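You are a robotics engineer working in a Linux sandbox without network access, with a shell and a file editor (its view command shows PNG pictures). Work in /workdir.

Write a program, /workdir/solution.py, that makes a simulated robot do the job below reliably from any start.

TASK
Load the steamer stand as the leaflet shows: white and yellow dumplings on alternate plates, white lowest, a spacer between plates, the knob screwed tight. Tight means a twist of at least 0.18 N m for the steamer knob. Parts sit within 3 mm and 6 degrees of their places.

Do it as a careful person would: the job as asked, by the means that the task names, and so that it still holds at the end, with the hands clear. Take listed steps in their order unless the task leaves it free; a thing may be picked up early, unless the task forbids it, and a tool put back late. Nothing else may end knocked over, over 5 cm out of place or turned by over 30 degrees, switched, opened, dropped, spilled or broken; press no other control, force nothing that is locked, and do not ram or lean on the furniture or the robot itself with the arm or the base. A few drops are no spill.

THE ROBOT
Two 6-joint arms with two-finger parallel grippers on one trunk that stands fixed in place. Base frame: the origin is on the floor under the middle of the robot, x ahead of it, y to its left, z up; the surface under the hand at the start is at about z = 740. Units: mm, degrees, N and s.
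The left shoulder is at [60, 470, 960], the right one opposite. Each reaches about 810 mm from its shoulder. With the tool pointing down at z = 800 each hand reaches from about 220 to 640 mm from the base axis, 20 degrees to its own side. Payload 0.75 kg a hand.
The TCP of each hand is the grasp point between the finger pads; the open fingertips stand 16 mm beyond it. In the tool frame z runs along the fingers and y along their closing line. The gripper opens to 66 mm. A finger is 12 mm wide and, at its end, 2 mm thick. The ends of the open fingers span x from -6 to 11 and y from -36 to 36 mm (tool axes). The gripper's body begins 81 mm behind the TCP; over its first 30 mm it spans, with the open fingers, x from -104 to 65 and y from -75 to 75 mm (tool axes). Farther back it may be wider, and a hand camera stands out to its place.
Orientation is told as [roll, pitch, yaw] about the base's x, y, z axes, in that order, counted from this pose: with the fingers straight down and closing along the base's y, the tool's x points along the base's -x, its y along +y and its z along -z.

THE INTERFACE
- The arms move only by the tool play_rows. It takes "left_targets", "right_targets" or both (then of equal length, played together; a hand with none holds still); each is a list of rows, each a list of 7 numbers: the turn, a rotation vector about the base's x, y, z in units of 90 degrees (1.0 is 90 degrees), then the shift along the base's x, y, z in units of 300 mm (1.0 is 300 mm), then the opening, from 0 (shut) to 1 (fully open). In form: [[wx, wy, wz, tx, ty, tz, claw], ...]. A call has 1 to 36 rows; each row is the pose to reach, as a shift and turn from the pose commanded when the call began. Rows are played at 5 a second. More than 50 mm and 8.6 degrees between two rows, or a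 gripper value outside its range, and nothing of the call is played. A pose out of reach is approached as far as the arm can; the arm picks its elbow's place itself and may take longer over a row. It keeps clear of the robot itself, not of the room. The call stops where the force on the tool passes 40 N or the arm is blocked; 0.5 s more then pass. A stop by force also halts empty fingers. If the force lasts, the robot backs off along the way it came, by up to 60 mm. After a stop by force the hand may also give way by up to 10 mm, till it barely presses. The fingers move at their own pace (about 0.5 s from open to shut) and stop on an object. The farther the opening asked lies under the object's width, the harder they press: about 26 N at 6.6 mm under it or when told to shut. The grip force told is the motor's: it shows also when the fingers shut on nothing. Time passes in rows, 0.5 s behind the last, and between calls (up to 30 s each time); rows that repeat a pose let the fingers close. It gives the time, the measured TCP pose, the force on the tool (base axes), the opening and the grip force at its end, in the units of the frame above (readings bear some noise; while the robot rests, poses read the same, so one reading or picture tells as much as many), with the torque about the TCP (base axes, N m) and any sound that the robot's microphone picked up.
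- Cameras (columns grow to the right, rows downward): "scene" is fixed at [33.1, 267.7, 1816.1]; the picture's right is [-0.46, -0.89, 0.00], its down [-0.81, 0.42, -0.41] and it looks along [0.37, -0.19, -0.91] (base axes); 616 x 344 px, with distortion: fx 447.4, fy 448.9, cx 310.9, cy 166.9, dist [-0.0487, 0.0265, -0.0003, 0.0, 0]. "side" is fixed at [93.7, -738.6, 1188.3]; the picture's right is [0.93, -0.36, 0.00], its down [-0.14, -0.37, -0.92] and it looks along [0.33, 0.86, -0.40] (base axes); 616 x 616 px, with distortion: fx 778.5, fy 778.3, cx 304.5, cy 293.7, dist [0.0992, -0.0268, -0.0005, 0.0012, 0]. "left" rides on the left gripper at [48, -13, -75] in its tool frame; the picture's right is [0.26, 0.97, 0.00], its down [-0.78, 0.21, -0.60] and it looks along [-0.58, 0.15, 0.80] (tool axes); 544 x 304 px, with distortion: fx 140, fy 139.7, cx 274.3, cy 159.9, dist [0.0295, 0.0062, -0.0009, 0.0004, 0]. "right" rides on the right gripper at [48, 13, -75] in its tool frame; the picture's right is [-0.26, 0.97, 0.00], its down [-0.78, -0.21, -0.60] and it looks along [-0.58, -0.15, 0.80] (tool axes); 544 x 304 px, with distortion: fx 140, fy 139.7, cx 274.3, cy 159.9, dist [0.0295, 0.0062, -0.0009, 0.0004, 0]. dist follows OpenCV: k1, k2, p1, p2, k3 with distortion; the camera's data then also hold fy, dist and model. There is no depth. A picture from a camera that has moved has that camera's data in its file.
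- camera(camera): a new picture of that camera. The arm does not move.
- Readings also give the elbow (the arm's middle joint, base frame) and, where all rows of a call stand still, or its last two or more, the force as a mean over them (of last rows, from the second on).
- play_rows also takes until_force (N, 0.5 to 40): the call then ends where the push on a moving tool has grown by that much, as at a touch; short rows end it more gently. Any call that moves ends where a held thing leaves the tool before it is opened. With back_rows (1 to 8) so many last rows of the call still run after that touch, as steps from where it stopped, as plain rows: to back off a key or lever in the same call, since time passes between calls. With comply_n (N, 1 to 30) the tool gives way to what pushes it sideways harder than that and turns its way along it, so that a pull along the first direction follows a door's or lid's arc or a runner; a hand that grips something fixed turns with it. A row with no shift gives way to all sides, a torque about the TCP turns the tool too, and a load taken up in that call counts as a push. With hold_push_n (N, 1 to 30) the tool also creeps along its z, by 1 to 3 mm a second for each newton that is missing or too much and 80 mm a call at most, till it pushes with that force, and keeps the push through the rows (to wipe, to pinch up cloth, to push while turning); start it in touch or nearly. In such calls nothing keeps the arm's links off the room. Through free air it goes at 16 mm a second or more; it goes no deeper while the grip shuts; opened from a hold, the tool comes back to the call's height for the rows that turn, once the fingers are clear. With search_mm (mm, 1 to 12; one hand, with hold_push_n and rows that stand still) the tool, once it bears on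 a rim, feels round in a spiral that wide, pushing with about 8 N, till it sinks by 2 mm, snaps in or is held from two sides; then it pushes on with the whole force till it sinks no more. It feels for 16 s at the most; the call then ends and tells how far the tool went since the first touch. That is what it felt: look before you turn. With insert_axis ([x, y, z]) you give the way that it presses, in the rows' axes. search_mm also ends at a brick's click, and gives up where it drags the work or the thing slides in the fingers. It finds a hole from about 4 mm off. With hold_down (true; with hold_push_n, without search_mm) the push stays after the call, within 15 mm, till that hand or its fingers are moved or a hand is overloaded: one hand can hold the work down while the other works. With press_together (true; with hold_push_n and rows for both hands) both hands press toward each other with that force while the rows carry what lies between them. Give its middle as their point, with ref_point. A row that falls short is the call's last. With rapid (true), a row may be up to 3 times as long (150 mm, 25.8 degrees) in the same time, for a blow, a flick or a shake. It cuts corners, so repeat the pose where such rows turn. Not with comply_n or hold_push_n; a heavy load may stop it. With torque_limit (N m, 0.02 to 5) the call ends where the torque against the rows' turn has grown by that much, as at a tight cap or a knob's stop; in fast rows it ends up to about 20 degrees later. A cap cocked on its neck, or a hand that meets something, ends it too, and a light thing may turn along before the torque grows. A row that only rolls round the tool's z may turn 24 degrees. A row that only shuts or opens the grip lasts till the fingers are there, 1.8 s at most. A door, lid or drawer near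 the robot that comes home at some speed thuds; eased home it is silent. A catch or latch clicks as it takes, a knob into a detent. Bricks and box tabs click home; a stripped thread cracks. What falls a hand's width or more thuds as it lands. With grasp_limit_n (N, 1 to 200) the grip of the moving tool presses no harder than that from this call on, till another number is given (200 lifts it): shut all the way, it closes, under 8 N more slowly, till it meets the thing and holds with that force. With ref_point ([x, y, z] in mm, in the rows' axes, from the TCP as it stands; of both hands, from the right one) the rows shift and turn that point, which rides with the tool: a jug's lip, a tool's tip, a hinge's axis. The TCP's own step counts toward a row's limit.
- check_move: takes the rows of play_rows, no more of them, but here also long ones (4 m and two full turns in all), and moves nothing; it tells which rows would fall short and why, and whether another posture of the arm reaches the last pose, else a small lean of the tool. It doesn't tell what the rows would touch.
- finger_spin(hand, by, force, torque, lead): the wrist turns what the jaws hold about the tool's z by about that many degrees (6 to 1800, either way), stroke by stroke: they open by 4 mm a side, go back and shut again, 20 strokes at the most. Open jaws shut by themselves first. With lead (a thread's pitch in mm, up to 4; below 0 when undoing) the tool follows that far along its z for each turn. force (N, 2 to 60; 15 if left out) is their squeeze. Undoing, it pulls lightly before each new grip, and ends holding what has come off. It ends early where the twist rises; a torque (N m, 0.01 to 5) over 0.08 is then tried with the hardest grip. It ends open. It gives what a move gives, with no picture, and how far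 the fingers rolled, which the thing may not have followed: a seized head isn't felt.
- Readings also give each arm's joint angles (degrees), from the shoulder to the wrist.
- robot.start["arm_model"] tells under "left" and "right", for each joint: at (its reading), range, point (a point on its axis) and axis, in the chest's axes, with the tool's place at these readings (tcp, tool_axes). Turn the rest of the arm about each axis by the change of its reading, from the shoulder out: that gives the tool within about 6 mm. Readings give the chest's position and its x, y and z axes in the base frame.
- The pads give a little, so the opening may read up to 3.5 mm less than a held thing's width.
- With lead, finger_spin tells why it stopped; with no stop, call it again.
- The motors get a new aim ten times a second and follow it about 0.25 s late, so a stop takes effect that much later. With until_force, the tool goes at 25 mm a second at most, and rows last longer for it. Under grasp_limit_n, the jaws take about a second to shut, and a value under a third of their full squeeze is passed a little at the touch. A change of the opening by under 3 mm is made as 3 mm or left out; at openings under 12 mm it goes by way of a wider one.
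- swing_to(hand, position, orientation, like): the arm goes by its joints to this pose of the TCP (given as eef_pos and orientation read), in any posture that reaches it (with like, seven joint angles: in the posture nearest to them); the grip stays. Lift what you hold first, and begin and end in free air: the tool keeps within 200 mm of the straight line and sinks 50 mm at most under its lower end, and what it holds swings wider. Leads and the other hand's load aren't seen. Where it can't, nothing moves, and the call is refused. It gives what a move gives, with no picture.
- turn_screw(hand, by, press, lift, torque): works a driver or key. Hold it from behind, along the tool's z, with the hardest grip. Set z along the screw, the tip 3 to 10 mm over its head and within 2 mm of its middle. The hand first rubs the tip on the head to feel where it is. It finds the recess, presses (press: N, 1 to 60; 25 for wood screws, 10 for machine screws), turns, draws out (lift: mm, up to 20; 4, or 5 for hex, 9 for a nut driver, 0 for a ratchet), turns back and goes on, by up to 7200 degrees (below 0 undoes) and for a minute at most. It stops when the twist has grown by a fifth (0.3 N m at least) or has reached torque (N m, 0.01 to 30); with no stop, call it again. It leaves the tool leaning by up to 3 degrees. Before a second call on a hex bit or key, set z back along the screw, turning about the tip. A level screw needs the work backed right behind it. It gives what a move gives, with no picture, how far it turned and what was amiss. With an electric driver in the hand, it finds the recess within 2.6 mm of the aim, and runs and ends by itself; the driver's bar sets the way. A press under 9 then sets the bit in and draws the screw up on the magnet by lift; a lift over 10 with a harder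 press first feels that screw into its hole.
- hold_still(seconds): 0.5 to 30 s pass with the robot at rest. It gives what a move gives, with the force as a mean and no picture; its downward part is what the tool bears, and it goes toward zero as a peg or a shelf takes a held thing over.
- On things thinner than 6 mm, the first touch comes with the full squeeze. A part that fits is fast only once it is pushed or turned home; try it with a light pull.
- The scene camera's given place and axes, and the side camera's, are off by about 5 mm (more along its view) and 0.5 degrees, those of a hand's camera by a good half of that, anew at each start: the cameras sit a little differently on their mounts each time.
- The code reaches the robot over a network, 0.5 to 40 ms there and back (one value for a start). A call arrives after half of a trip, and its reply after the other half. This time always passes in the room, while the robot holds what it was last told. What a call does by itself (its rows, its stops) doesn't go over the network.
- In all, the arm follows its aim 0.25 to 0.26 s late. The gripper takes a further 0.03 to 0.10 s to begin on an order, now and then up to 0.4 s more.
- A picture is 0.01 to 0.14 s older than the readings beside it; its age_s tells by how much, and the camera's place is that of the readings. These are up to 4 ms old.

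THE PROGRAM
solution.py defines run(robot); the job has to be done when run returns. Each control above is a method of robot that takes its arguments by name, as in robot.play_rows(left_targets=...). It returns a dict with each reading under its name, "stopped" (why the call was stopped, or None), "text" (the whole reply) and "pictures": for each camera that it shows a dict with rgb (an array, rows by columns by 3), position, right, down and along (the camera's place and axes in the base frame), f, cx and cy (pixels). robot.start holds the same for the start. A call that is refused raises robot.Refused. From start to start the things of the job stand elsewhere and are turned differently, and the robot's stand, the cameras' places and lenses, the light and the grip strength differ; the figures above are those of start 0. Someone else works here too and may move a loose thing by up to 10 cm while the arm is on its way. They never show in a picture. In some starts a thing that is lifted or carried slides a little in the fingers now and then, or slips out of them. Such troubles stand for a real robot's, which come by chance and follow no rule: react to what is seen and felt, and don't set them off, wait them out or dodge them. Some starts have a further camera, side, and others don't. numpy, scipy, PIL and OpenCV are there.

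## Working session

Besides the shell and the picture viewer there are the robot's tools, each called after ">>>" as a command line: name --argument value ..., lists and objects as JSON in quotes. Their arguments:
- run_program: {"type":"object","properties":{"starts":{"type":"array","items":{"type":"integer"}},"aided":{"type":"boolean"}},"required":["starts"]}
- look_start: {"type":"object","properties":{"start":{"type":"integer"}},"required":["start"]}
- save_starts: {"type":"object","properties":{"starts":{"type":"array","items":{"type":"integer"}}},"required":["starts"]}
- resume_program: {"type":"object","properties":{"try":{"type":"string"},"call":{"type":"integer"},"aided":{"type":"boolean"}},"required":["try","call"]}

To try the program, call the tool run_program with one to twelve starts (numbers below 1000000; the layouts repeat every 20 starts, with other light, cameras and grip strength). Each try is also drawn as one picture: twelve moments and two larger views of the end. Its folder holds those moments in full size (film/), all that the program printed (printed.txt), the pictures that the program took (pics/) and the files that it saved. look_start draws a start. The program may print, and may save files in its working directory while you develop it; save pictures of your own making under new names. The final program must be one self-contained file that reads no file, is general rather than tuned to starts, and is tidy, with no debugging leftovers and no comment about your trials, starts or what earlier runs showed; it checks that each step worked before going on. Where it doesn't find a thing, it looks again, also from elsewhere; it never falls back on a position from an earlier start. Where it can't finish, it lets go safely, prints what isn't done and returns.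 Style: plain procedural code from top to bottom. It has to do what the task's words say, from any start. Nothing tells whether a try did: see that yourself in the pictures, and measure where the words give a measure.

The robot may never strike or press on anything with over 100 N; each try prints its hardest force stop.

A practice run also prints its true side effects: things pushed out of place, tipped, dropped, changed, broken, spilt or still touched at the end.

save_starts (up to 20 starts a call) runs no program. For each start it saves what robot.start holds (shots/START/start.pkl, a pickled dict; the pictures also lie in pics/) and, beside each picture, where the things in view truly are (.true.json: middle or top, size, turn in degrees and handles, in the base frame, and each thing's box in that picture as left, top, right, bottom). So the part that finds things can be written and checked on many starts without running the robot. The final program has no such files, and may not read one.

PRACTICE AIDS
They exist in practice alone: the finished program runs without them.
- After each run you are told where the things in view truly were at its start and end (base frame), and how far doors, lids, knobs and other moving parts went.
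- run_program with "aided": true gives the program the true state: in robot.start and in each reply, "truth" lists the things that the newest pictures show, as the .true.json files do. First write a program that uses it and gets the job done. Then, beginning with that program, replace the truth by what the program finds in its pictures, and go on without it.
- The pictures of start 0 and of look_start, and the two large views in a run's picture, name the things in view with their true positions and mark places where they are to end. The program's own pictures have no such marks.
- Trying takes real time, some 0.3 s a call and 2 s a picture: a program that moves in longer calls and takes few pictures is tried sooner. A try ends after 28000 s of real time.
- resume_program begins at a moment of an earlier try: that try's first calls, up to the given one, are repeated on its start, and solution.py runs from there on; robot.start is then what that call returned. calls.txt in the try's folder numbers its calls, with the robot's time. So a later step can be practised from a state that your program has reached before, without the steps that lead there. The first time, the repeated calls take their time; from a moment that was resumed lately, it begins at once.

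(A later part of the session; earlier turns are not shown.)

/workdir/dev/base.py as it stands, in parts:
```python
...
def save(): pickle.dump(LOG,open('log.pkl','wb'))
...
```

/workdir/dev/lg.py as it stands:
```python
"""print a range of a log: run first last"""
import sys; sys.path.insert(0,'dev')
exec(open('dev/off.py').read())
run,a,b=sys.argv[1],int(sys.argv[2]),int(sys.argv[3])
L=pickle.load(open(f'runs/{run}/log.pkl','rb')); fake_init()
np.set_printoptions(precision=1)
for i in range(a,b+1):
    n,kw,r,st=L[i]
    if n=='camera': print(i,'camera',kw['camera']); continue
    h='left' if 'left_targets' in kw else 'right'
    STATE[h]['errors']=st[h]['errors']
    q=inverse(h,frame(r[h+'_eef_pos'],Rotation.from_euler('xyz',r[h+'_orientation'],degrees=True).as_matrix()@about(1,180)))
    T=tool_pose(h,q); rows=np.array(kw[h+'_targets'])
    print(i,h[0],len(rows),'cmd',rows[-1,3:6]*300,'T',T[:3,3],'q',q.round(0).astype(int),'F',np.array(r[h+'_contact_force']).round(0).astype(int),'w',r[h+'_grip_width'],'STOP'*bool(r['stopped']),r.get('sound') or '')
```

```bash
cd /workdir && cat src/p7*.py src/p8*.py
```

```text
# ---------------------------------------------------------- handling parts

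def gauge(hand, view):
    """Measure how the held part sits in the fingers."""
    arm = STATE[hand]
    kind, grip = arm["holds"]["kind"], arm["grip"]
    local = dict(view, pose=np.linalg.inv(tool_pose(hand, view["joints"])) @ view["pose"])
    shifts = grid(9, 1.5).reshape(-1, 3)[:, [0, 2, 1]]
    angles = (0, -5, 5, -10, 10) if kind == "plate" else (0,)
    poses = [frame([0, 0, 0], about(1, pitch)) @ grip @ frame([0, 0, 0], about(2, yaw))
             for pitch in angles for yaw in angles]
    scores = np.array([match(local, kind, pose, shifts) for pose in poses]) - 0.02 * length(shifts)
    i, j = np.unravel_index(scores.argmax(), scores.shape)
    spread = [3, 3, 3, 4, 4, 4] if kind == "plate" else [2, 1, 2, 0.5, 0.5 if kind in SOFT else 3, 0.5]
    fits = [fit([local], kind, guess, spread, (4, 3, 2, 1.5)) for guess in (grip, shifted(poses[i], shifts[j]))]
    found = fits[int(fits[1]["share"] > fits[0]["share"] + 0.1)]
    print("  gauge", len(LOG) - 1, found["pose"][:3, 3] - grip[:3, 3], turn_vector(found["pose"][:3, :3] @ grip[:3, :3].T), "share %.2f %.2f" % (fits[0]["share"], fits[1]["share"]), "width", arm["width"])  # DEBUG
    if found["share"] > 0.4:
        arm["grip"] = found["pose"]
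    arm["holds"]["pose"] = tool_pose(hand) @ arm["grip"]


def seize(part, goals, rise, tilts=TILTS, hands=HANDS):
    """Shut a hand on a part so that it can be brought to one of these goals. Gives that hand."""
    kind = part["kind"]
    STATE["busy"] = part
    for _ in range(3):
        hand, grasp = plan(part, grasps(part, tilts), goals, rise, hands)[:2]
        require(hand, f"no hand gets at the {NAME[kind]}")
        print("== take", kind, len(LOG), hand, "head %.0f tilt %.0f" % (bearing(np.cross(UP, grasp[:3, 1])), np.degrees(np.arcsin(grasp[2, 0]))))  # DEBUG
        arm, before = STATE[hand], part["pose"]
        park(OTHER[hand])
        travel(hand, shifted(grasp, headroom(part) * UP), room_at(hand, kind, grasp, obstacles(part))[0])
        confirm(part, [look(hand)])
        grasp = part["pose"] @ np.linalg.inv(before) @ grasp
        if apart(before, part["pose"]) < 5:
            break
    descend(hand, grasp, (22, 8, 0))
    set_opening(hand, 0, 3, grasp_limit_n=SQUEEZE.get(kind, 200))
    print("  width", arm["width"])  # DEBUG
    require(0.72 < arm["width"] / GRIP_WIDTH[kind] < 1.15 + 0.1 * skew(part, grasp), f"the fingers missed the {NAME[kind]}")
    grip = np.linalg.inv(tool_pose(hand)) @ part["pose"]
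    grip[1, 3] -= apply(grip, MIDDLE[kind] * UP)[1]
    arm.update(holds=part, grip=grip)
    return hand


def take(part, goals, rise, tilts=TILTS, hands=HANDS):
    hand = seize(part, goals, rise, tilts, hands)
    part["placed"] = False
    STATE[hand]["load"] = WEIGHT.get(part["kind"], 0.0)
    glide(hand, shifted(tool_pose(hand), HOVER * UP))
    gauge(hand, look(hand))
    return hand


def holding_at(hand, goal):
    """The tool pose at which the held part has this pose."""
    return goal @ np.linalg.inv(STATE[hand]["grip"])


def carry(hand, goals, rise):
    """Bring the held part over the best of its goals. Gives that goal and the view from there."""
    part = STATE[hand]["holds"]
    goal = plan(part, tool_pose(hand)[None], goals, rise, [hand])[2]
    require(goal is not None, f"the {NAME[part['kind']]} sits too badly in the fingers")
    travel(hand, shifted(holding_at(hand, goal), rise * UP))
    view = look(hand)
    gauge(hand, view)
    return goal, view


def let_go(hand, goal):
    arm = STATE[hand]
    part = arm["holds"]
    part["pose"] = goal
    arm.update(holds=None, load=0.0)
    opening = room_at(hand, part["kind"], tool_pose(hand), obstacles(part))[0]
    # A plate turns at the least touch, so the fingers must not open as far as the wall of its well.
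    set_opening(hand, GRIP_WIDTH[part["kind"]] + 3 if part["kind"] in SOFT else opening, 3)
    glide(hand, shifted(tool_pose(hand), max(headroom(part), HOVER) * UP), 25)


def set_down(hand, goals):
    """Bring the held part onto the best of its goals, let it go and see where it has come to rest."""
    arm, before = STATE[hand], deck()["pose"]
    part = arm["holds"]
    goal, view = carry(hand, goals, HOVER)
    on_stand = apart(goal, before) < PLATE_RADIUS
    if on_stand:
        confirm(deck(), [view])
        goal = deck()["pose"] @ np.linalg.inv(before) @ goal
    place = holding_at(hand, goal)
    descend(hand, place, (20, 6), 0.9)
    arm["load"] = 0.0
    glide(hand, place, 4, free=False)
    print("  set down", (tool_pose(hand) - place)[:3, 3])  # DEBUG
    let_go(hand, goal)
    view = look(hand)
    if on_stand:
        confirm(deck(), [view])
    confirm(part, [view])


def free_spots(part, keep_clear=(), hands=HANDS):
    """Some places on the bare table with room round this part, the nearest and handiest first."""
    spots = (np.r_[middle(part)[:2], TABLE] + grid(400, 10)).reshape(-1, 3)
    radius = RADIUS[part["kind"]]
    room = np.minimum(-inside(STATE["tray"], spots), inside(STATE["table"], spots) + 15) - radius
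    for other in [*STATE["parts"], *keep_clear]:
        if other is not part:
            extent = PLATE_RADIUS + 25 if other["kind"] == "stand" else RADIUS[other["kind"]]
            room = np.minimum(room, length((spots - middle(other))[:, :2]) - radius - extent)
    reaches = [from_shoulder(hand, spots) for hand in hands]
    if len(hands) == 1 or lean(part["pose"]) > 20:
        too_far = np.min(reaches, axis=0) - UPRIGHT_REACH + 20
    else:
        too_far = np.max(reaches, axis=0) - LEANING_REACH + 50
    costs = length(spots - middle(part)) + 12 * np.maximum(35 - room, 0) + 2 * np.maximum(too_far, 0)
    for pose in STATE["failed"]:
        costs += 100 * (apart(frame(spots), pose) < 40)
    spots, chosen = spots[room > 12][np.argsort(costs[room > 12])], []
    require(len(spots), "the table has no free spot")
    while len(spots) and len(chosen) < 8:
        chosen.append(spots[0])
        spots = spots[length(spots - spots[0]) > 20 + 8 * len(chosen)]
    return chosen


def inside(polygon, spots):
    return np.array([cv2.pointPolygonTest(polygon, (float(x), float(y)), True) for x, y, _ in spots])


def move(part, spots, axes):
    """Put a part down, with one of these sets of axes, at the first spot to which a hand brings it with ease."""
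    ways = []
    for spot in spots:
        goals = resting(part["kind"], spot, axes)
        ways.append((plan(part, grasps(part, ANY_TILTS), goals, HOVER)[3] + 0.2 * len(ways), len(ways), goals))
        if ways[-1][0] < 4:
            break
    cost, _, goals = min(ways)
    if cost < np.inf:
        set_down(take(part, goals, HOVER, ANY_TILTS), goals)
    return cost < np.inf


def rightings(part):
    """Sets of axes toward upright to which one grip may turn a part, the widest turn first."""
    axes = part["pose"][:3, :3]
    angles = {min(lean(axes), most) for most in (92, 105 if part["kind"] in SOFT else 92)}
    return [about(2, YAWS) @ turn(angle * toward(bearing(axes[:, 2]) - 90)) @ axes for angle in sorted(angles)[::-1]]


def lay_handy(part, keep_clear):
    """Lay a fallen part down elsewhere, turned so that it can be righted from there."""
    for hand in sorted(HANDS, key=lambda hand: from_shoulder(hand, middle(part))):
        for spot in free_spots(part, keep_clear, [hand])[:5]:
            poses = resting(part["kind"], spot, about(2, YAWS[::2]) @ part["pose"][:3, :3])
            if plan(part, grasps(part, ANY_TILTS), poses, HOVER)[0]:
                costs = np.array([plan(there, grasps(there, ANY_TILTS), resting(part["kind"], spot, rightings(part)[-1]),
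                                       HOVER, [hand])[3] for there in (supposed(part, pose) for pose in poses)])
                if costs.min() < 7 and move(part, [spot], poses[costs < costs.min() + 0.7, :3, :3]):
                    return True
    return False


def stand_up(part, keep_clear=()):
    """Set a small part upright on a free spot, laying it down in between where one grip won't do."""
    for _ in range(6):
        STATE["busy"] = part
        spots, axes = free_spots(part, keep_clear), part["pose"][:3, :3]
        if (any(move(part, spots, goal) for goal in rightings(part))
                or lean(axes) > 20 and (lay_handy(part, keep_clear) or move(part, spots, about(2, YAWS) @ axes))):
            if part["kind"] in SOFT and lean(axes) > 20:
                examine(part)
            if lean(part["pose"]) < 20:
                return
        else:
            make_room(part)
    raise RuntimeError(f"the {NAME[part['kind']]} could not be set upright")


def hand_over(part, goals, rise, tilts, hands):
    """Bring a part to where a hand that gets at its goals can take it: into an empty well or onto the table."""
    there = supposed(part, goals[0])
    hand = plan(there, grasps(there, tilts), goals[:1], rise, hands)[0]
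    require(hand, f"no hand gets at the place for the {NAME[part['kind']]}")
    wells = [well_seats(well)[0, :3, 3] for well in well_centres()
             if part["kind"] in SOFT and not any(in_well(other, well, 30) for other in lying_on(deck()))]
    for spot in sorted(wells, key=lambda spot: length(spot - middle(part))) + free_spots(part, hands=[hand]):
        there = supposed(part, frame(spot))
        if plan(there, grasps(there, tilts), goals, rise, hands)[0] and move(part, [spot], about(2, YAWS)):
            return


def ready(kind, goals, rise, tilts=TILTS, hands=HANDS):
    """A loose part of this kind near the goals, upright and where it can be taken."""
    parts = sorted(loose(kind), key=lambda part: apart(part["pose"], goals[0]))
    require(parts, f"no {NAME[kind]} is in sight")
    costs = []
    for part in parts[:3]:
        if lean(part["pose"]) > 20:
            stand_up(part)
        costs.append(plan(part, grasps(part, tilts), goals, rise, hands)[3])
        if costs[-1] < 1.5 or apart(part["pose"], deck()["pose"]) < PLATE_RADIUS:
            break
    if min(costs) == np.inf:
        hand_over(parts[0], goals, rise, tilts, hands)
    return parts[np.argmin(costs)]


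def feel_round(radius, count):
    """Level offsets to try one after the other: none at first, then ever wider ones."""
    return radius * np.linspace(0, 1, count)[:, None] ** 0.5 * toward(137.5 * np.arange(count))


def sinks(hand, pose):
    """Lower the tool gently to this pose. Tells whether it got there."""
    miss = glide(hand, pose, 4, free=False)
    print("  in", len(LOG) - 1, miss)  # DEBUG
    return miss[2] < 4


def enter(hand, mouth):
    """Ease the held part over the rod's thin end and then over the shoulder below that."""
    if not sinks(hand, shifted(mouth, -7 * UP)):
        return False
    for aside in feel_round(1.5, 5):
        if aside.any():
            glide(hand, shifted(mouth, aside - 4 * UP), 4, free=False)
        if sinks(hand, shifted(mouth, aside - 16 * UP)):
            return True
    return False


def thread(hand, goal, watch):
    """Lower the held part over the rod to its seat, feeling round for the rod if need be."""
    part = STATE[hand]["holds"]
    entry = TABLE + ROD_TOP - goal[2, 3]
    for aside in feel_round(3.5, 12):
        mouth = holding_at(hand, shifted(goal, aside + entry * UP))
        descend(hand, mouth, (12, 5), 0.8)
        watch_stand(watch)
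        if enter(hand, mouth):
            break
        glide(hand, shifted(mouth, 16 * UP))
        gauge(hand, look(hand))
    else:
        raise RuntimeError(f"the {part['kind']} does not go onto the rod")
    watch_stand(watch)
    place = holding_at(hand, goal)
    for height in np.linspace(entry - 16, 5, int(entry / 50) + 2)[1:] if entry > 25 else ():
        require(glide(hand, shifted(place, height * UP), 10)[2] < 6, f"the {part['kind']} jams on the rod")
    require(sinks(hand, place), f"the {part['kind']} does not reach its seat")
    part["placed"] = True
    let_go(hand, goal)


def inspect(hand):
    """A picture with the fingers out of the way, in which the stand is measured."""
    if STATE[hand]["width"] < FULL_OPENING - 3:
        set_opening(hand, FULL_OPENING)
    view = look(hand)
    confirm(deck(), [view])
    return view


# ----------------------------------------------------------------- the job

def tray_hand():
    return nearer_hand(STATE["tray"].mean(0))


def reach_excess(spots):
    """By how much the stand would be too far there for both hands to load it and one to turn the knob."""
    reaches = [from_shoulder(hand, spots) for hand in HANDS]
    return np.maximum(np.min(reaches, 0) - UPRIGHT_REACH, np.max(reaches, 0) - LEANING_REACH)


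def stand_spot(shunned=None):
    """The nearest place within reach, and away from a shunned part, to which the stand can be drawn."""
    start = np.r_[middle(deck())[:2], TABLE]
    spots = start + grid(250, 5).reshape(-1, 3)
    excess = [reach_excess(spots) / (20 if shunned else 1), RADIUS["stand"] - inside(STATE["table"], spots)]
    for places, radius in ((spots, PLATE_RADIUS + 8), ((spots + start) / 2, RADIUS["stand"])):
        excess.append(radius + inside(STATE["tray"], places))
        excess += [radius + PLATE_RADIUS + 7 - apart(frame(places), plate["pose"]) for plate in loose("plate")]
    costs = length(spots - start) + 30 * np.maximum(excess, 0).sum(0)
    costs += 2 * np.maximum(from_shoulder(tray_hand(), spots) - UPRIGHT_REACH - 15, 0)
    for part in loose(*STAND_ROOM):
        costs += 60 * (apart(frame(spots), part["pose"]) < STAND_ROOM[part["kind"]])
    if shunned:
        gained = apart(frame(spots), shunned["pose"]) - apart(frame(start), shunned["pose"])
        costs += 10 * np.maximum(40 - gained, 0) + 1000 * ((spots - start) @ (middle(shunned) - start) > 0)
        for part in loose(*RESTING_LEANS):
            costs += 30 * np.maximum(PLATE_RADIUS + 20 - apart(frame(spots), part["pose"]), 0)
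    return spots[costs.argmin()]


def slide_stand(spot):
    top = deck()
    goal = shifted(top["pose"], (spot - middle(top)) * [1, 1, 0])
    print("stand shift", middle(top), spot)  # DEBUG
    hand = seize(top, goal[None], headroom(top), TILTS[-1:], [nearer_hand(spot)])
    glide(hand, holding_at(hand, goal), 8, free=False)
    shift_stand(goal, lying_on(top))
    let_go(hand, goal)
    inspect(hand)


def make_room(part):
    """Slide the stand away from a part that no hand gets at beside it."""
    spot = stand_spot(part)
    beside = 60 < apart(part["pose"], deck()["pose"]) < 160 and middle(part)[2] < TABLE + 30
    require(beside and apart(frame(spot), deck()["pose"]) > 8, f"no hand gets at the {NAME[part['kind']]}")
    slide_stand(spot)


def draw_stand_near():
    """Clear the small parts out of the stand's way and slide it over the table."""
    spot, start = stand_spot(), middle(deck())
    way = [{"kind": "stand", "pose": frame(start + share * (spot - start))} for share in (1, 0.7, 0.4)]
    for part in loose(*STAND_ROOM):
        gaps = [apart(part["pose"], stop["pose"]) for stop in way]
        if gaps[0] < STAND_ROOM[part["kind"]] or min(gaps) < RADIUS["stand"] + 28 or lean(part["pose"]) > 20:
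            stand_up(part, way)
    if apart(frame(spot), deck()["pose"]) > 12:
        slide_stand(spot)


def plate_yaws(level):
    """The ways in which a plate may be turned. No well is to lie right behind the rod for the hand that fills it."""
    if not placed("plate"):
        return bearing(middle(deck()) - shoulder(tray_hand())) + STAGGER * (np.arange(6) + 0.5)
    return bearing(placed("plate")[0]["pose"][:3, 0]) + STAGGER * (level + np.array([0, 2, 4]))


def stagger_error(plate):
    """By how much the top plate has to turn to stand crosswise to the one below it."""
    return wrapped(plate_yaws(len(placed("plate")) - 1)[0] - bearing(plate["pose"][:3, 0]), 2 * STAGGER)


def square_plate():
    """Turn the top plate by its hub until its wells lie between those of the plate below."""
    plate = deck()
    for _ in range(5):
        if abs(stagger_error(plate)) < 2.5:
            return
        print("stagger", stagger_error(plate))  # DEBUG
        hand = seize(plate, plate["pose"][None], headroom(plate))
        goal = nudged(plate["pose"], np.eye(6)[5] * stagger_error(plate))
        glide(hand, holding_at(hand, goal), 4, free=False)
        let_go(hand, goal)
        inspect(hand)
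    require(abs(stagger_error(plate)) < 3.5, "the plate does not stay turned as it should")


def put_on_rod(kind, yaws):
    """A held part hides the stand, so its hand measures that beforehand and the other keeps watch."""
    goals = next_seat(kind, yaws)
    rise = TABLE + ROD_TOP + 18 - goals[0, 2, 3]
    part = ready(kind, goals, rise)
    hand, grasp, goal, _ = plan(part, grasps(part, TILTS), goals, rise)
    require(hand, f"no hand gets at the {kind}")
    park(OTHER[hand])
    travel(hand, shifted(goal @ np.linalg.inv(part["pose"]) @ grasp, rise * UP), FULL_OPENING)
    inspect(hand)
    goals, watch = next_seat(kind, yaws), look(OTHER[hand])
    take(part, goals, rise, hands=[hand])
    thread(hand, carry(hand, goals, rise)[0], watch)
    view = inspect(hand)
    if kind == "spacer" and not brass_shows(view, part["pose"]):
        forget(part)
        raise RuntimeError("the spacer does not show on the rod")


def add_dumpling(kind, well):
    for tolerance in (1.8, 1.8, 1.8, 2.2, 2.6):
        seated = [part for part in known(kind) if in_well(part, well, 8 if part["placed"] else tolerance)]
        if seated:
            seated[0]["placed"] = True
            return
        dumpling = ready(kind, well_seats(well), HOVER)
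        set_down(take(dumpling, well_seats(well), HOVER), well_seats(well))
        print("  off by", (dumpling["pose"] - well_seats(well)[0])[:2, 3])  # DEBUG
    raise RuntimeError("the dumpling does not stay in the middle of its well")


def over_knob(hand, height):
    """The upright tool pose on the rod's axis from which a stroke begins."""
    joints = joints_for(hand, frame(np.r_[deck()["pose"][:2, 3], TABLE + height], attitude(0, 0)))
    joints[5] = SIDE[hand] * STROKE_END
    return tool_pose(hand, joints)


def stroke_left(hand):
    return SIDE[hand] * STATE[hand]["joints"][5] + STROKE_END


def press(hand, force):
    """Bear down on what the hand grips, so that the stand stays flat and still."""
    STATE[hand]["load"] = -force
    glide(hand, shifted(tool_pose(hand, STATE[hand]["expected"]), (-0.5 if force else 0.5) * UP), free=False)


def plate_depth(hand):
    """How far below a hand's camera the top plate is seen to lie."""
    view = uncovered(look(hand), deck())
    found = fit([view], "plate", deck()["pose"], [3, 3, 6, 2, 2, 5], (5, 3, 2, 1.5))
    print("  depth", len(LOG) - 1, found["pose"][:3, 3], found["share"])  # DEBUG
    return view["pose"][2, 3] - found["pose"][2, 3]


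def start_knob():
    """Set the knob on the rod and turn it until its thread holds against a light pull."""
    hand = nearer_hand(middle(deck()))
    arm, goals, upright = STATE[hand], next_seat("knob", YAWS), np.zeros(1)
    knob = ready("knob", goals, 18, upright, [hand])
    take(knob, goals, 18, upright, [hand])
    for aside in feel_round(2.5, 6):
        travel(hand, over_knob(hand, KNOB_GRIP + 28))
        view = look(hand)
        gauge(hand, view)
        require(length(arm["grip"][:2, 3]) < 3.5 and lean(arm["grip"]) > 174, "the knob sits askew in the fingers")
        confirm(deck(), [view])
        place = over_knob(hand, KNOB_GRIP)
        place = shifted(place, (next_seat("knob", 0) - place @ arm["grip"])[:3, 3] + aside)
        descend(hand, place, (15, 8), 0.7)
        miss = glide(hand, shifted(place, -3 * UP), 3, free=False)
        print("  knob on", miss, arm["grip"][:3, 3])  # DEBUG
        press(hand, 4)
        print("  pressed", (tool_pose(hand) - place)[:3, 3])  # DEBUG
        knob["placed"] = True
        roll(hand, stroke_left(hand))
        confirm(deck(), [look(hand)])
        lowest, depth = tool_pose(hand), plate_depth(hand)
        print("  rolled", (tool_pose(hand) - place)[:3, 3])  # DEBUG
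        arm["load"] = 0.0
        miss = glide(hand, shifted(lowest, 6 * UP), 4, free=False)
        print("  pull", miss)  # DEBUG
        knob["placed"] = plate_depth(hand) - depth < 2.5
        if knob["placed"]:
            glide(hand, lowest, 4, free=False)
            knob["pose"], arm["holds"] = next_seat("knob", 0), None
            set_opening(hand, GAPE["knob"])
            return
        glide(hand, shifted(lowest, 25 * UP), 6)
    raise RuntimeError("the knob does not take the thread")


def grip_knob(hand):
    if apart(tool_pose(hand), deck()["pose"]) < 8 and lean(tool_pose(hand)) > 176:
        glide(hand, shifted(tool_pose(hand), 18 * UP))
        roll(hand, stroke_left(hand) - 2 * STROKE_END)
    else:
        park(OTHER[hand])
        travel(hand, over_knob(hand, KNOB_GRIP + 35), GAPE["knob"])
    confirm(deck(), [look(hand)])
    descend(hand, over_knob(hand, KNOB_GRIP), (8, 0), 0.8)
    set_opening(hand, 0, 2, grasp_limit_n=200)
    require(abs(STATE[hand]["width"] - GRIP_WIDTH["knob"]) < 4, "the fingers missed the knob")


def tighten_knob():
    """Screw the knob down stroke by stroke, in small steps once the twist rises.

    The twist counts from what the wrist and the free thread take by themselves.
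    """
    hand = nearer_hand(middle(deck()))
    STATE["busy"] = deck()
    twist, tight = 0.0, False
    for _ in range(16):
        grip_knob(hand)
        press(hand, KNOB_PRESS)
        rising = [0.0]
        while not tight and stroke_left(hand) > 8 and len(rising) - np.argmax(rising) < 6:
            step = 8 if twist > 0.08 else 24 if STATE["screwed"] > 1400 else 105
            step = min(step, stroke_left(hand))
            STATE["twists"].append(roll(hand, step))
            STATE["screwed"] += step
            twist = STATE["twists"][-1] - np.median(STATE["twists"][:15])
            print("  screwed %.0f %.2f %.2f" % (STATE["screwed"], STATE["twists"][-1], twist), tool_pose(hand)[:3, 3], LOG[-1][2][hand + "_contact_force"], STATE[hand]["width"])  # DEBUG
            if twist > 0.08:
                rising.append(twist)
            tight = twist > 1.45 * TIGHT or min(rising[-2:]) > 1.15 * TIGHT
        press(hand, 0)
        set_opening(hand, GAPE["knob"])
        if tight:
            return
    raise RuntimeError("the knob does not come tight")


def withdraw():
    """Put down whatever is held and bring both hands up clear of the work."""
    for hand in HANDS:
        arm = STATE[hand]
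        part = arm["holds"]
        if part and part["placed"]:
            arm["holds"] = part = None
        arm["load"] = WEIGHT.get(part["kind"], 0.0) if part else 0.0
        if not part and arm["opening"] == 0:
            set_opening(hand, arm["width"] + 12)
        pose = tool_pose(hand)
        heights = np.arange(TABLE + ROD_TOP + 60 - pose[2, 3], 0, -10)
        above = [pose for pose in shifted(pose, np.outer(heights, UP)) if joint_margin(joints_for(hand, pose)) > -3]
        if above:
            glide(hand, above[0])
        if part:
            axes = part["pose"][:3, :3] if lean(part["pose"]) > 20 else np.eye(3)
            for spot in free_spots(part):
                goals = resting(part["kind"], spot, about(2, YAWS) @ axes)
                if plan(part, tool_pose(hand)[None], goals, HOVER, [hand])[0]:
                    set_down(hand, goals)
                    break


def tidy_up():
    """Set aside the small parts that have strayed onto a plate or too near to the stand."""
    for flat in [deck(), *loose("plate")]:
        for part in sorted(lying_on(flat), key=lambda part: -middle(part)[2]):
            seated = part["kind"] in SOFT and any(in_well(part, well, 9) for well in well_centres())
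            if not part["placed"] and not seated:
                stand_up(part)
    for part in loose(*STAND_ROOM) if placed("plate") else ():
        if apart(part["pose"], deck()["pose"]) < STAND_ROOM[part["kind"]] - 12:
            stand_up(part)


def load_steamer():
    """Do what is still to be done, in the leaflet's order."""
    if not placed("plate") or reach_excess(middle(deck())) > 25:
        draw_stand_near()
    for level in range(max(len(placed("plate")) - 1, 0), len(FILLINGS)):
        if len(placed("plate")) == level:
            put_on_rod("plate", plate_yaws(level))
        if len(placed(*SOFT)) == 3 * level:
            square_plate()
        if len(placed("spacer")) == level < COUNT["spacer"]:
            put_on_rod("spacer", YAWS)
        for well in sorted(well_centres(), key=lambda well: -from_shoulder(tray_hand(), apply(deck()["pose"], well))):
            add_dumpling(FILLINGS[level], well)
        square_plate()
    if not placed("knob"):
        start_knob()
    tighten_knob()


def attempt(*steps):
    """Take these steps in turn. Tells whether all of them went well."""
    try:
        for step in steps:
            step()
    except (RuntimeError, STATE["robot"].Refused) as mishap:
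        print(f"Mishap: {mishap}.")
        return False
    return True


def look_around():
    if "table" in STATE:
        search(middle(STATE["busy"]))
    else:
        survey()
    for kind in COUNT:
        require(not missing(kind), f"a {NAME[kind]} is not in sight")
    for part in loose(*RESTING_LEANS):
        if part["doubtful"]:
            STATE["busy"] = part
            examine(part)
    STATE["busy"] = deck()


def clear_hands():
    for hand in HANDS:
        park(hand)


def run(robot):
    begin(robot)
    setbacks, done = [], False
    while not done and setbacks.count(len(placed(*COUNT))) < ATTEMPTS:
        done = attempt(withdraw, look_around, tidy_up, load_steamer)
        if len(placed(*COUNT)) not in setbacks:
            STATE["failed"] = []
        STATE["failed"] += [tool_pose(hand) for hand in HANDS]
        setbacks.append(len(placed(*COUNT)))
    for _ in range(3):
        if attempt(withdraw, clear_hands):
            break
    if done:
        print("The steamer is loaded and its knob is tight.")
    else:
        left = [f"{COUNT[kind] - len(placed(kind))} x {NAME[kind]}" for kind in COUNT
                if kind != "stand" and len(placed(kind)) < COUNT[kind]]
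        print("Not done: the knob is not tight. Still to go on the stand:", ", ".join(left) or "nothing")
```

```bash
cd /workdir && cat src/p6*.py; python dev/lg.py 026_start58 100 115 | cut -c1-220
```

```text
# -------------------------------------------------- calibration and survey

def sighting(view, part):
    """Where a view shows a part and how surely, both in the camera's own frame."""
    large = part["kind"] in FLAT
    found = fit([view], part["kind"], part["pose"], [8, 8, 12, 3 * large, 3 * large, 8 * (part["kind"] == "plate")])
    information = found["information"] * np.outer(*[[1, 1, 1, large, large, large]] * 2)
    noise = np.diag([0.3, 0.3, 0.5, 0.7, 0.7, 100]) ** 2
    sight = part["pose"][:3, 3] - view["pose"][:3, 3]
    noise[:3, :3] += np.outer(sight, sight) * (0.003 if large else 0.05) ** 2
    information = np.linalg.solve(np.eye(6) + information @ noise, information)
    axes = np.kron(np.eye(2), view["pose"][:3, :3])
    return np.linalg.inv(view["pose"]) @ found["pose"], axes.T @ information @ axes


def calibrate(views, marks):
    """Find the errors of both arms at which all sightings of each mark agree on one place."""
    values = np.concatenate([STATE[hand]["errors"] for hand in HANDS] + [mark["pose"][:2, 3] for mark in marks])
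    prior = np.r_[np.tile(ERROR_SPREAD, 2) ** -2, np.zeros(2 * len(marks))]
    for scale in (100, 30, 10, 5, 3, 3):
        normal, pull = np.diag(prior + 1e-4), prior * values
        for view in views:
            errors = values[18 * HANDS.index(view["hand"]):][:18]
            view["trials"] = np.linalg.inv([camera_pose(view, errors + 0.01 * e) for e in np.eye(19, 18)])
        for k, mark in enumerate(marks):
            place = np.r_[values[36 + 2 * k:][:2], mark["pose"][2, 3], 1]
            for view, seen, information in mark["sightings"]:
                misses = np.c_[view["trials"][:, :3] @ place - seen[:3, 3],
                               np.degrees(np.cross(seen[:3, 2], view["trials"][:, :3, 2]))]
                slopes = np.zeros((6, len(values)))
                slopes[:, 18 * HANDS.index(view["hand"]):][:, :18] = (misses[:18] - misses[18]).T / 0.01
                slopes[:3, 36 + 2 * k:][:, :2] = view["trials"][18, :3, :2]
                weighted = slopes.T @ information / (1 + misses[18] @ information @ misses[18] / scale ** 2)
                normal += weighted @ slopes
                pull += weighted @ misses[18]
        values = values - np.linalg.solve(normal, pull)
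    for k, hand in enumerate(HANDS):
        STATE[hand]["errors"] = values[18 * k:][:18]
    for k, mark in enumerate(marks):
        mark["pose"][:2, 3] = values[36 + 2 * k:][:2]
    for view in views:
        view["pose"] = camera_pose(view, STATE[view["hand"]]["errors"])


def landmarks(views, kinds, gate):
    """Parts of these kinds that several views show, each with its sightings."""
    marks = []
    for view in views:
        for kind in kinds:
            for part in detect(view, kind):
                if part["score"] < (0.6 if kind in GOLDEN else 0.4):
                    continue
                same = [mark for mark in marks if mark["kind"] == kind and apart(mark["pose"], part["pose"]) < gate]
                if not same:
                    marks.append(dict(part, sightings=[]))
                (same or marks)[-1]["sightings"].append((view, *sighting(view, part)))
    return [mark for mark in marks if len(mark["sightings"]) > 1]


def sweep(ahead=0):
    return [overlook(hand, (x + ahead, SIDE[hand] * y), turned, tilt)
            for hand in HANDS for x, y, turned, tilt in SWEEP]


def nearer_hand(spot):
    return min(HANDS, key=lambda hand: from_shoulder(hand, spot))


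def survey():
    """Calibrate both arms, first from high up and then close to the parts, and find every part."""
    STATE["parts"] = []
    views = sweep()
    calibrate(views, landmarks(views, FLAT, 60))
    marks = landmarks(views, (*FLAT, "yellow"), 20)
    calibrate(views, marks)
    for kind in (*FLAT, "yellow"):
        find(views, kind)
        require(known(kind), f"no {NAME[kind]} is in sight")
    STATE["far"] = max(part["pose"][0, 3] for part in STATE["parts"]) + 60
    stand = middle(deck())
    close = []
    for kind in ("yellow", "plate"):
        centre = np.mean([middle(part) for part in known(kind)], axis=0)
        hand = nearer_hand(centre)
        close += [overlook(hand, stand, 340, 35, 215), overlook(hand, centre, 340, 30, 150),
                  overlook(hand, centre - [50, 0, 0], 180, 0, 130), overlook(hand, centre - [90, 0, 0], 40, 30, 120),
                  overlook(hand, stand - [150, 0, 0], 90, 10, 210)]
    views = close + views
    for part in STATE["parts"]:
        part["sightings"] = []
        for view in views:
            if shown(view, part) > 0.5:
                clear = uncovered(view, part)
                found = best_fit([clear], part["kind"], [part["pose"]], 3)
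                if found["score"] > 0.45:
                    part["sightings"].append((view, *sighting(clear, found)))
    calibrate(views, STATE["parts"])
    print(*[STATE[h]["errors"].round(1) for h in HANDS], sep="\n")  # DEBUG
    for kind in COUNT:
        for chosen in (close, views):
            if missing(kind):
                find(chosen, kind)
        require(not missing(kind), f"a {NAME[kind]} is not in sight")
    STATE["far"] = max(part["pose"][0, 3] for part in STATE["parts"]) + 60
    places = np.float32([middle(part)[:2] for part in known(*SOFT)])
    centre, size, angle = cv2.minAreaRect(places)
    STATE["tray"] = cv2.boxPoints((centre, np.add(size, 2 * TRAY_MARGIN), angle))
    rims = [ring(middle(part), RADIUS[part["kind"]], 16)[:, 0, :2] for part in STATE["parts"]]
    corners = np.vstack(rims + [STATE["tray"]])
    front = [(corners[:, 0].min(), y) for y in (-150, 150)]
    STATE["table"] = cv2.convexHull(np.float32(np.vstack([corners, front])))


def review(views, spot):
    """Bring what is known about the parts up to date with these views, above all round this spot."""
    for kind in filter(missing, ("plate", "spacer", "knob") * len(known("stand"))):
        seats = next_seat(kind, np.arange(0, 120, 5) if kind == "plate" else [0])
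        chosen = best_views(views, {"kind": kind, "pose": seats[0]})
        found = chosen and best_fit(chosen, kind, seats, 3)
        print("  on the rod?", kind, found and found["score"])  # DEBUG
        if found and (all(brass_shows(view, seats[0]) for view in chosen) if kind == "spacer" else found["score"] > 0.45):
            pose = seats[0] if kind == "spacer" else found["pose"]
            STATE["parts"].append({"kind": kind, "pose": pose, "placed": True, "doubtful": False})
    if known("stand") and best_views(views, deck()) and not locate(deck(), best_views(views, deck())):
        follow_stand(views)
    filling = [part for part in lying_on(deck()) if part["kind"] in SOFT and part["placed"]]
    for part in loose("plate", *RESTING_LEANS) + filling:
        chosen = length(middle(part) - spot) < 150 and best_views(views, part)
        if chosen and len(chosen) > 1 and not locate(part, chosen):
            forget(part)
    for part in filling:
        part["placed"] = any(in_well(part, well, 2.2) for well in well_centres())
    for kind in filter(missing, FLAT):
        find(views, kind)
    for kind in filter(missing, COUNT if known("stand") else ()):
        find(views, kind, strayed=True)


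def follow_stand(views):
    """Find the stand again after it has been shifted."""
    top = deck()
    found = [part for view in views for part in detect(view, top["kind"], top["pose"][2, 3])
             if apart(part["pose"], top["pose"]) < 130]
    require(found, "the stand is not in sight")
    pose = max(found, key=lambda part: part["score"])["pose"]
    yaw = bearing(top["pose"][:3, 0])
    yaw += wrapped(bearing(pose[:3, 0]) - yaw, 2 * STAGGER)
    shift_stand(frame(pose[:3, 3], about(2, yaw)), placed(*COUNT) + lying_on(deck()))


def examine(part):
    """Look at a small part closely from all sides, to tell just where it rests and which way up."""
    kind, spot = part["kind"], middle(part)
    part["doubtful"] = True
    views = [overlook(nearer_hand(spot), spot, turned, tilt, spot[2] - TABLE + 55)
             for turned, tilt in ((90, -15), (180, -25), (270, -15), (335, 5))]
    views = best_views(views, part, 4)
    found = len(views) > 1 and best_fit(views, kind, [part["pose"]], 6, True)
    if found:
        spot = footing(found)
        askew = abs(spot[2] - floor_under(spot)) > 4
        poses = resting(kind, spot if askew else np.r_[spot[:2], floor_under(spot)], ways_to_rest(kind))
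        scores = np.array([np.mean([likeness(view, kind, pose) for view in views]) for pose in poses])
        scores += [STABLE.get(round(lean(pose)), 0) for pose in poses]
        found = best_fit(views, kind, [poses[scores.argmax()]], 4, askew)
        print("  examine", len(LOG) - 1, kind, len(views), spot, floor_under(spot), middle(found), "lean %.0f head %.0f best %.2f up %.2f score %.2f" % (lean(found["pose"]), bearing(found["pose"][:3, 2]), scores.max(), scores[0], found["score"]))  # DEBUG
        if found["score"] < 0.35:
            forget(part)
            raise RuntimeError(f"the {NAME[kind]} is not where it seemed to be")
        part["pose"] = straightened(found)
    part["doubtful"] = False


def likeness(view, kind, pose):
    found = best_fit([view], kind, [pose], 4)
    return found["score"] + 0.3 * found["share"] + (shading(view, found["pose"]) if kind in SOFT else 0)


def search(spot):
    """Look round a spot from several sides, other ones each time, and over the whole table if something stays missing."""
    hand = nearer_hand(spot)
    STATE["searches"] += 1
    centre = spot + 25 * toward(137.5 * STATE["searches"])
    views = [overlook(OTHER[hand], centre, 330, 30, 215)]
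    for x, y, turned, tilt in ((-30, -70, 330, 30), (0, 70, 270, 25), (-60, 0, 180, 0)):
        views.append(overlook(hand, centre + [x, SIDE[hand] * y, 0], turned, tilt, 150))
    review(views, spot)
    if any(map(missing, COUNT)):
        review(views + sweep(STATE["far"] - FIRST_REACH - 60), spot)
100 l 3 cmd [ -1.1   1.4 -19.7] T [433.6 -77.8 961. ] q [  60   39   63  -30   40 -136] F [ 1 -3  4] w 17.1  
101 camera left
102 l 3 cmd [ 2.6 -0.7  0.2] T [432.1 -77.7 955.8] q [  60   39   63  -28   40 -139] F [-10  17  -2] w 17.1  
103 l 3 cmd [ -0.3   2.7 -12.3] T [433.8 -77.  949.1] q [  60   39   63  -27   39 -139] F [ 2 -4  4] w 17.1  
104 camera right
105 l 6 cmd [ -0.3  -0.2 -12.2] T [433.3 -77.  937. ] q [  60   40   65  -29   37 -138] F [ 1 -2  4] w 17.1  
106 l 5 cmd [ 0.2  0.1 -9. ] T [433.4 -77.1 928.6] q [  60   40   65  -29   36 -137] F [ 2 -3  4] w 17.1  
107 camera right
108 l 6 cmd [  1.    0.3 -35.6] T [433.2 -77.  892.3] q [  60   43   68  -33   32 -132] F [ 1 -2  5] w 17.0  
109 l 6 cmd [  0.7   0.1 -35.6] T [433.5 -76.9 856.9] q [  60   46   69  -39   29 -126] F [ 1 -4  4] w 17.0  
110 l 6 cmd [  0.4  -0.1 -35.7] T [433.4 -76.6 820.2] q [  60   50   70  -45   25 -119] F [-1  1  4] w 17.0  
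111 l 6 cmd [  2.7  -3.4 -30.3] T [433.6 -77.3 786.4] q [  60   54   69  -51   23 -113] F [-11  17   8] w 17.0  
112 l 3 cmd [-0.2 -0.  -5.6] T [434.3 -78.1 786.2] q [  60   54   69  -52   23 -112] F [-9 13 11] w 17.0  
113 l 14 cmd [ -6.6   0.9 223.3] T [432.9 -77.9 972. ] q [  60   38   61  -26   42 -141] F [ 1 -1 -8] w 17.0  
114 l 3 cmd [-1.3  1.2 -4.3] T [432.9 -77.5 971.8] q [  60   38   61  -26   42 -141] F [ 3 -7 -6] w 17.0  
115 l 3 cmd [ 0.6 -0.5  4.7] T [433.1 -77.5 974.7] q [  60   38   61  -26   43 -142] F [ 0  1 -8] w 17.0  
```

```bash
cd /workdir && grep -v -e screwed runs/026_start49/trace.txt | cut -c1-150 | grep -n -e Mishap -e stagger -e "locate.*plate" -e "take plate" -e "take knob" | tail -24; grep -B12 -A8 "Mishap: the spacer does not" runs/026_start49/trace.txt | cut -c1-150; ls runs/026_start44/film
```

```text
217:  locate 525 right plate [430.01 -77.13 833.21] [0.14 0.29] yaw -44.0 score 0.93 share 0.97 
219:  locate 533 right plate [429.78 -76.97 833.22] [-0.22  0.16] yaw -43.9 score 0.95 share 0.98 
222:  locate 537 left plate [429.97 -77.12 833.25] [ 0.18 -0.15] yaw -43.8 score 0.98 share 0.97 
223:== take plate 539 left head -70 tilt 47
224:  locate 540 left plate [495.98 178.55 740.27] [-0.33 -0.04] yaw 25.2 score 0.93 share 0.94 
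233:  locate 561 left plate [429.65 -77.28 875.25] [-0.32 -0.16] yaw 17.9 score 0.91 share 0.94 
239:  locate 573 right plate [430.24 -77.51 875.23] [ 0.59 -0.23] yaw 17.8 score 0.52 share 0.89 
241:  locate 579 right plate [429.88 -77.39 875.17] [-0.36  0.13] yaw 17.7 score 0.82 share 0.91 
249:  locate 591 right plate [429.98 -77.31 875.24] [0.09 0.08] yaw 17.9 score 0.97 share 0.97 
251:  locate 597 right plate [429.83 -77.03 875.27] [-0.15  0.27] yaw 17.9 score 0.97 share 0.98 
259:  locate 608 right plate [429.72 -77.17 875.34] [-0.11 -0.14] yaw 17.7 score 0.87 share 0.92 
261:  locate 614 right plate [430.02 -77.11 875.52] [0.31 0.06] yaw 17.8 score 0.90 share 0.96 
264:== take knob 615 right head 0 tilt 0
266:Mishap: the hand is held up on its way down.
268:== take knob 631 right head -120 tilt 0
273:  locate 641 right plate [430.45 -77.06 875.21] [0.43 0.05] yaw 30.3 score 0.92 share 0.94 
276:  locate 651 right plate [430.46 -77.37 875.17] [ 0.   -0.32] yaw 30.0 score 0.93 share 0.86 
281:  locate 660 right plate [428.4  -77.63 875.31] [-2.06 -0.26] yaw 30.9 score 0.93 share 0.97 
282:  locate 677 right plate [428.33 -77.41 875.22] [-0.07  0.22] yaw 31.2 score 0.91 share 0.91 
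283:  locate 690 right plate [428.03 -77.43 875.1 ] [-0.31 -0.02] yaw 30.8 score 0.91 share 0.89 
284:  locate 704 right plate [427.8  -78.98 875.15] [-0.23 -1.55] yaw 30.9 score 0.89 share 0.91 
285:  locate 720 right plate [427.67 -78.73 875.04] [-0.13  0.25] yaw 30.9 score 0.92 share 0.92 
286:  locate 740 right plate [427.64 -78.97 875.25] [-0.04 -0.24] yaw 30.8 score 0.91 share 0.94 
287:  locate 767 right plate [427.75 -78.82 875.05] [0.12 0.15] yaw 30.2 score 0.94 share 0.94 
  locate 391 left plate [429.9  -77.28 833.24] [-0.29  0.06] yaw -43.9 score 0.96 share 0.97 
  locate 394 right plate [429.93 -77.33 833.28] [ 0.03 -0.05] yaw -43.9 score 0.93 share 0.94 
== take spacer 396 right head 120 tilt 30
  locate 398 right spacer [243.37  18.35 740.15] [ 0.08 -0.01] yaw 0.0 score 0.98 share 1.00 
  width 17.5
  gauge 406 [ 0.26 -0.06  0.03] [0.07 0.06 0.04] share 0.92 0.92 width 17.5
  gauge 409 [ 2.12  0.66 -4.19] [ 0.04 -0.49  0.03] share 0.82 0.82 width 17.5
  watch 412 0.96 0.96
  in 413 [ 0.55 -0.91  1.04]
  in 414 [ 0.42 -0.94  1.18]
  watch 415 0.96 0.96
  in 418 [ 1.49 -0.08  4.61]
Mishap: the spacer does not reach its seat.
  gauge 423 [-1.12 -0.46  3.71] [-0.02 -0.72 -0.01] share 0.93 0.91 width 17.5
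  set down [0.35 1.99 2.39]
  locate 430 right spacer [351.23  46.14 739.97] [0.38 2.48] yaw -90.0 score 0.97 share 1.00 
  locate 441 left spacer [350.94  45.74 739.85] [-0.29 -0.4 ] yaw -90.0 score 0.91 share 0.88 
  locate 443 left plate [429.91 -77.04 833.13] [-0.02  0.29] yaw -43.9 score 0.94 share 0.96 
== take spacer 445 left head -110 tilt 42
  locate 447 left spacer [351.37  45.8  739.93] [0.43 0.06] yaw -90.0 score 0.91 share 0.84 
  width 17.5
00_0s.png
01_33s.png
02_101s.png
03_160s.png
04_232s.png
05_289s.png
06_397s.png
07_495s.png
08_683s.png
09_845s.png
10_1095s.png
11_1195s.png
```

```bash
cd /workdir && grep -n "take" runs/026_start44/trace.txt | head -12; grep -n "find" runs/026_start44/trace.txt | cut -c1-200; python - <<'E'
from PIL import Image
import glob
fs=sorted(glob.glob('runs/026_start44/film/*.png'))
ims=[Image.open(f) for f in fs]
print(ims[0].size)
W=Image.new('RGB',(4*400,2*400))
for k,i in enumerate([0,1,3,4,5,7,9,11]):
    W.paste(ims[i].crop((0,144,200,344)).resize((400,400),Image.LANCZOS),((k%4)*400,(k//4)*400))
W.save('v/a.png')
E
cat dev/pv.py
```

```text
10:== take stand 52 right head -0 tilt 47
15:== take plate 69 left head 120 tilt 47
28:== take spacer 106 right head 100 tilt 47
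46:== take white 148 right head 10 tilt 47
56:== take white 172 right head 110 tilt 47
66:== take white 196 right head -80 tilt 30
76:== take white 216 right head -0 tilt 30
86:== take white 239 right head 120 tilt 30
96:== take white 260 right head 110 tilt 30
106:== take white 280 right head 110 tilt 30
117:== take plate 306 left head -60 tilt 47
129:== take spacer 341 right head 110 tilt 20
1:  find plate (318,177,754)0.91 (529,188,753)0.84 (499,396,753)0.79 (317,357,754)0.78 (492,-284,753)0.30 (367,-296,753)0.22
2:  find stand (450,-56,745)0.71
3:  find yellow (456,-264,756)0.95 (516,-259,756)0.95 (519,-318,756)0.95 (461,-321,756)0.94 (466,-380,756)0.94 (523,-374,756)0.94 (257,11,756)0.32 (257,11,756)0.28
6:  find knob (304,-164,765)0.90 (304,-164,765)0.90 (304,-164,765)0.89
7:  find spacer (265,67,749)0.87 (237,-38,749)0.83 (237,-38,749)0.83 (255,3,750)0.82 (757,-49,749)0.60L89
8:  find white (399,-269,755)0.86 (403,-325,755)0.85 (407,-382,756)0.81 (343,-272,756)0.80 (348,-332,756)0.79 (351,-388,756)0.74 (408,-379,756)0.59 (728,-52,756)0.47
(640, 400)
"""show logged pictures with known parts: run:call[:half] ..."""
import sys; sys.path.insert(0,'dev')
exec(open('dev/off.py').read())
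ims=[]; cache={}
for a in sys.argv[1:]:
    run,c,*rest=a.split(':')
    if run not in cache: cache[run]=pickle.load(open(f'runs/{run}/log.pkl','rb'))
    L=cache[run]
    for c in map(int,c.split(',')):
        n,kw,r,st=L[c]; last=next(l[2] for l in L[c::-1] if 'left_eef_pos' in l[2])
        fake_init(); [STATE[h].update(errors=st[h]['errors']) for h in HANDS]
        v=fake_look({**last,**r},kw['camera'])
        im=(255*(v['raw']/255.)**.75).astype(np.uint8)
        ims.append(label(im,f'{run} {c} {kw["camera"]}'))
sheet(ims,2)
```

View /workdir/v/a.png

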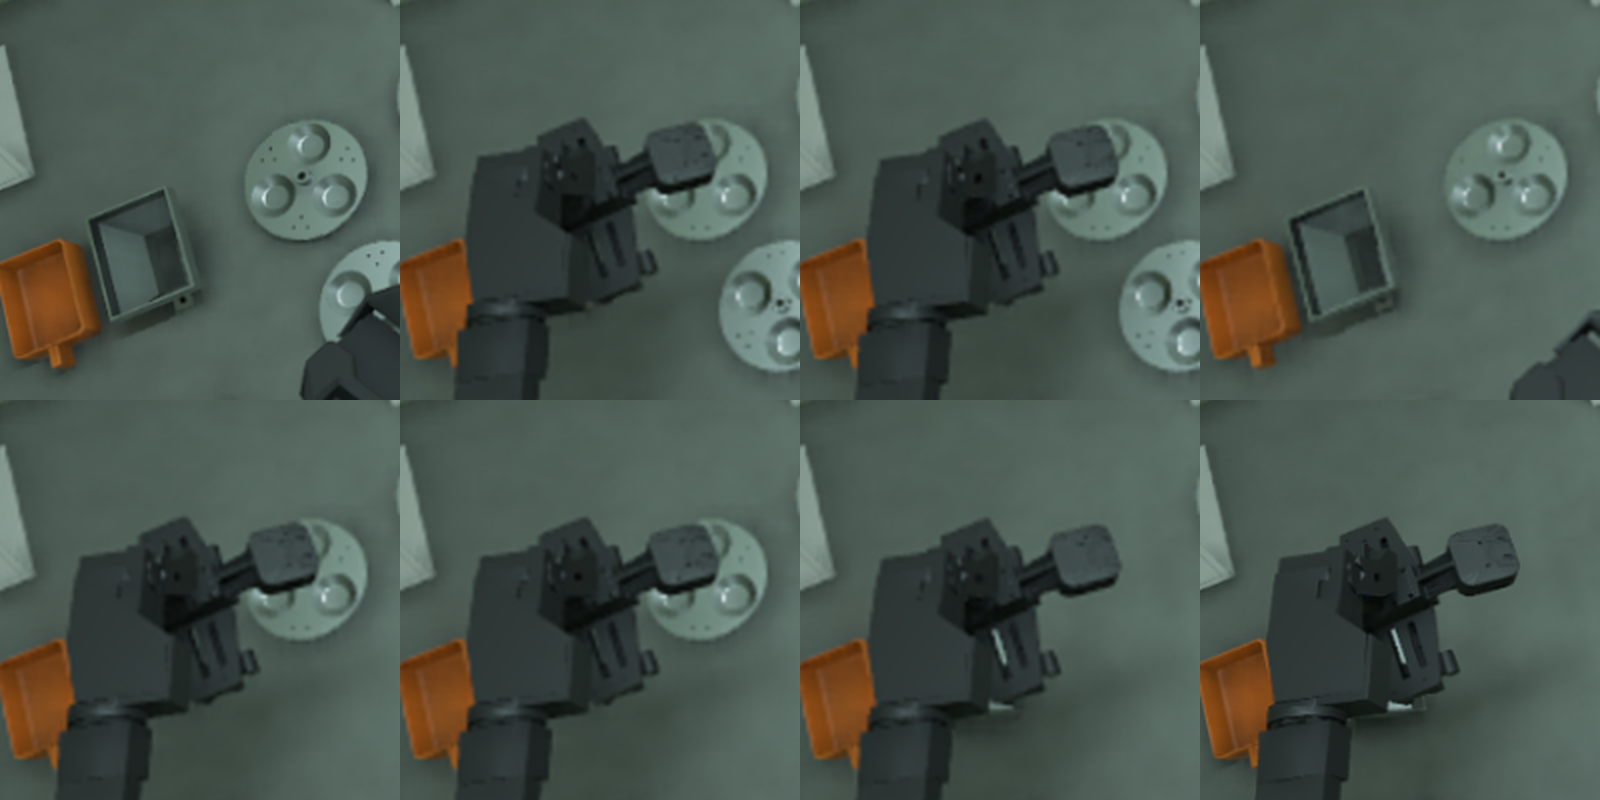

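```bash
cd /workdir && grep -n "take plate" runs/026_start44/trace.txt; python - <<'E'
from PIL import Image, ImageDraw
import glob
W=Image.new('RGB',(4*500,5*280))
for k in range(20):
    f=sorted(glob.glob(f'shots/{k}/pics/*scene.png'))[0]
    im=Image.open(f).convert('RGB').resize((500,280),Image.LANCZOS)
    ImageDraw.Draw(im).text((4,4),str(k),fill='yellow')
    W.paste(im,((k%4)*500,(k//4)*280))
W.save('v/a.png')
E
```

```text
15:== take plate 69 left head 120 tilt 47
117:== take plate 306 left head -60 tilt 47
178:== take plate 449 left head 60 tilt 47
233:== take plate 577 left head 10 tilt 47
```

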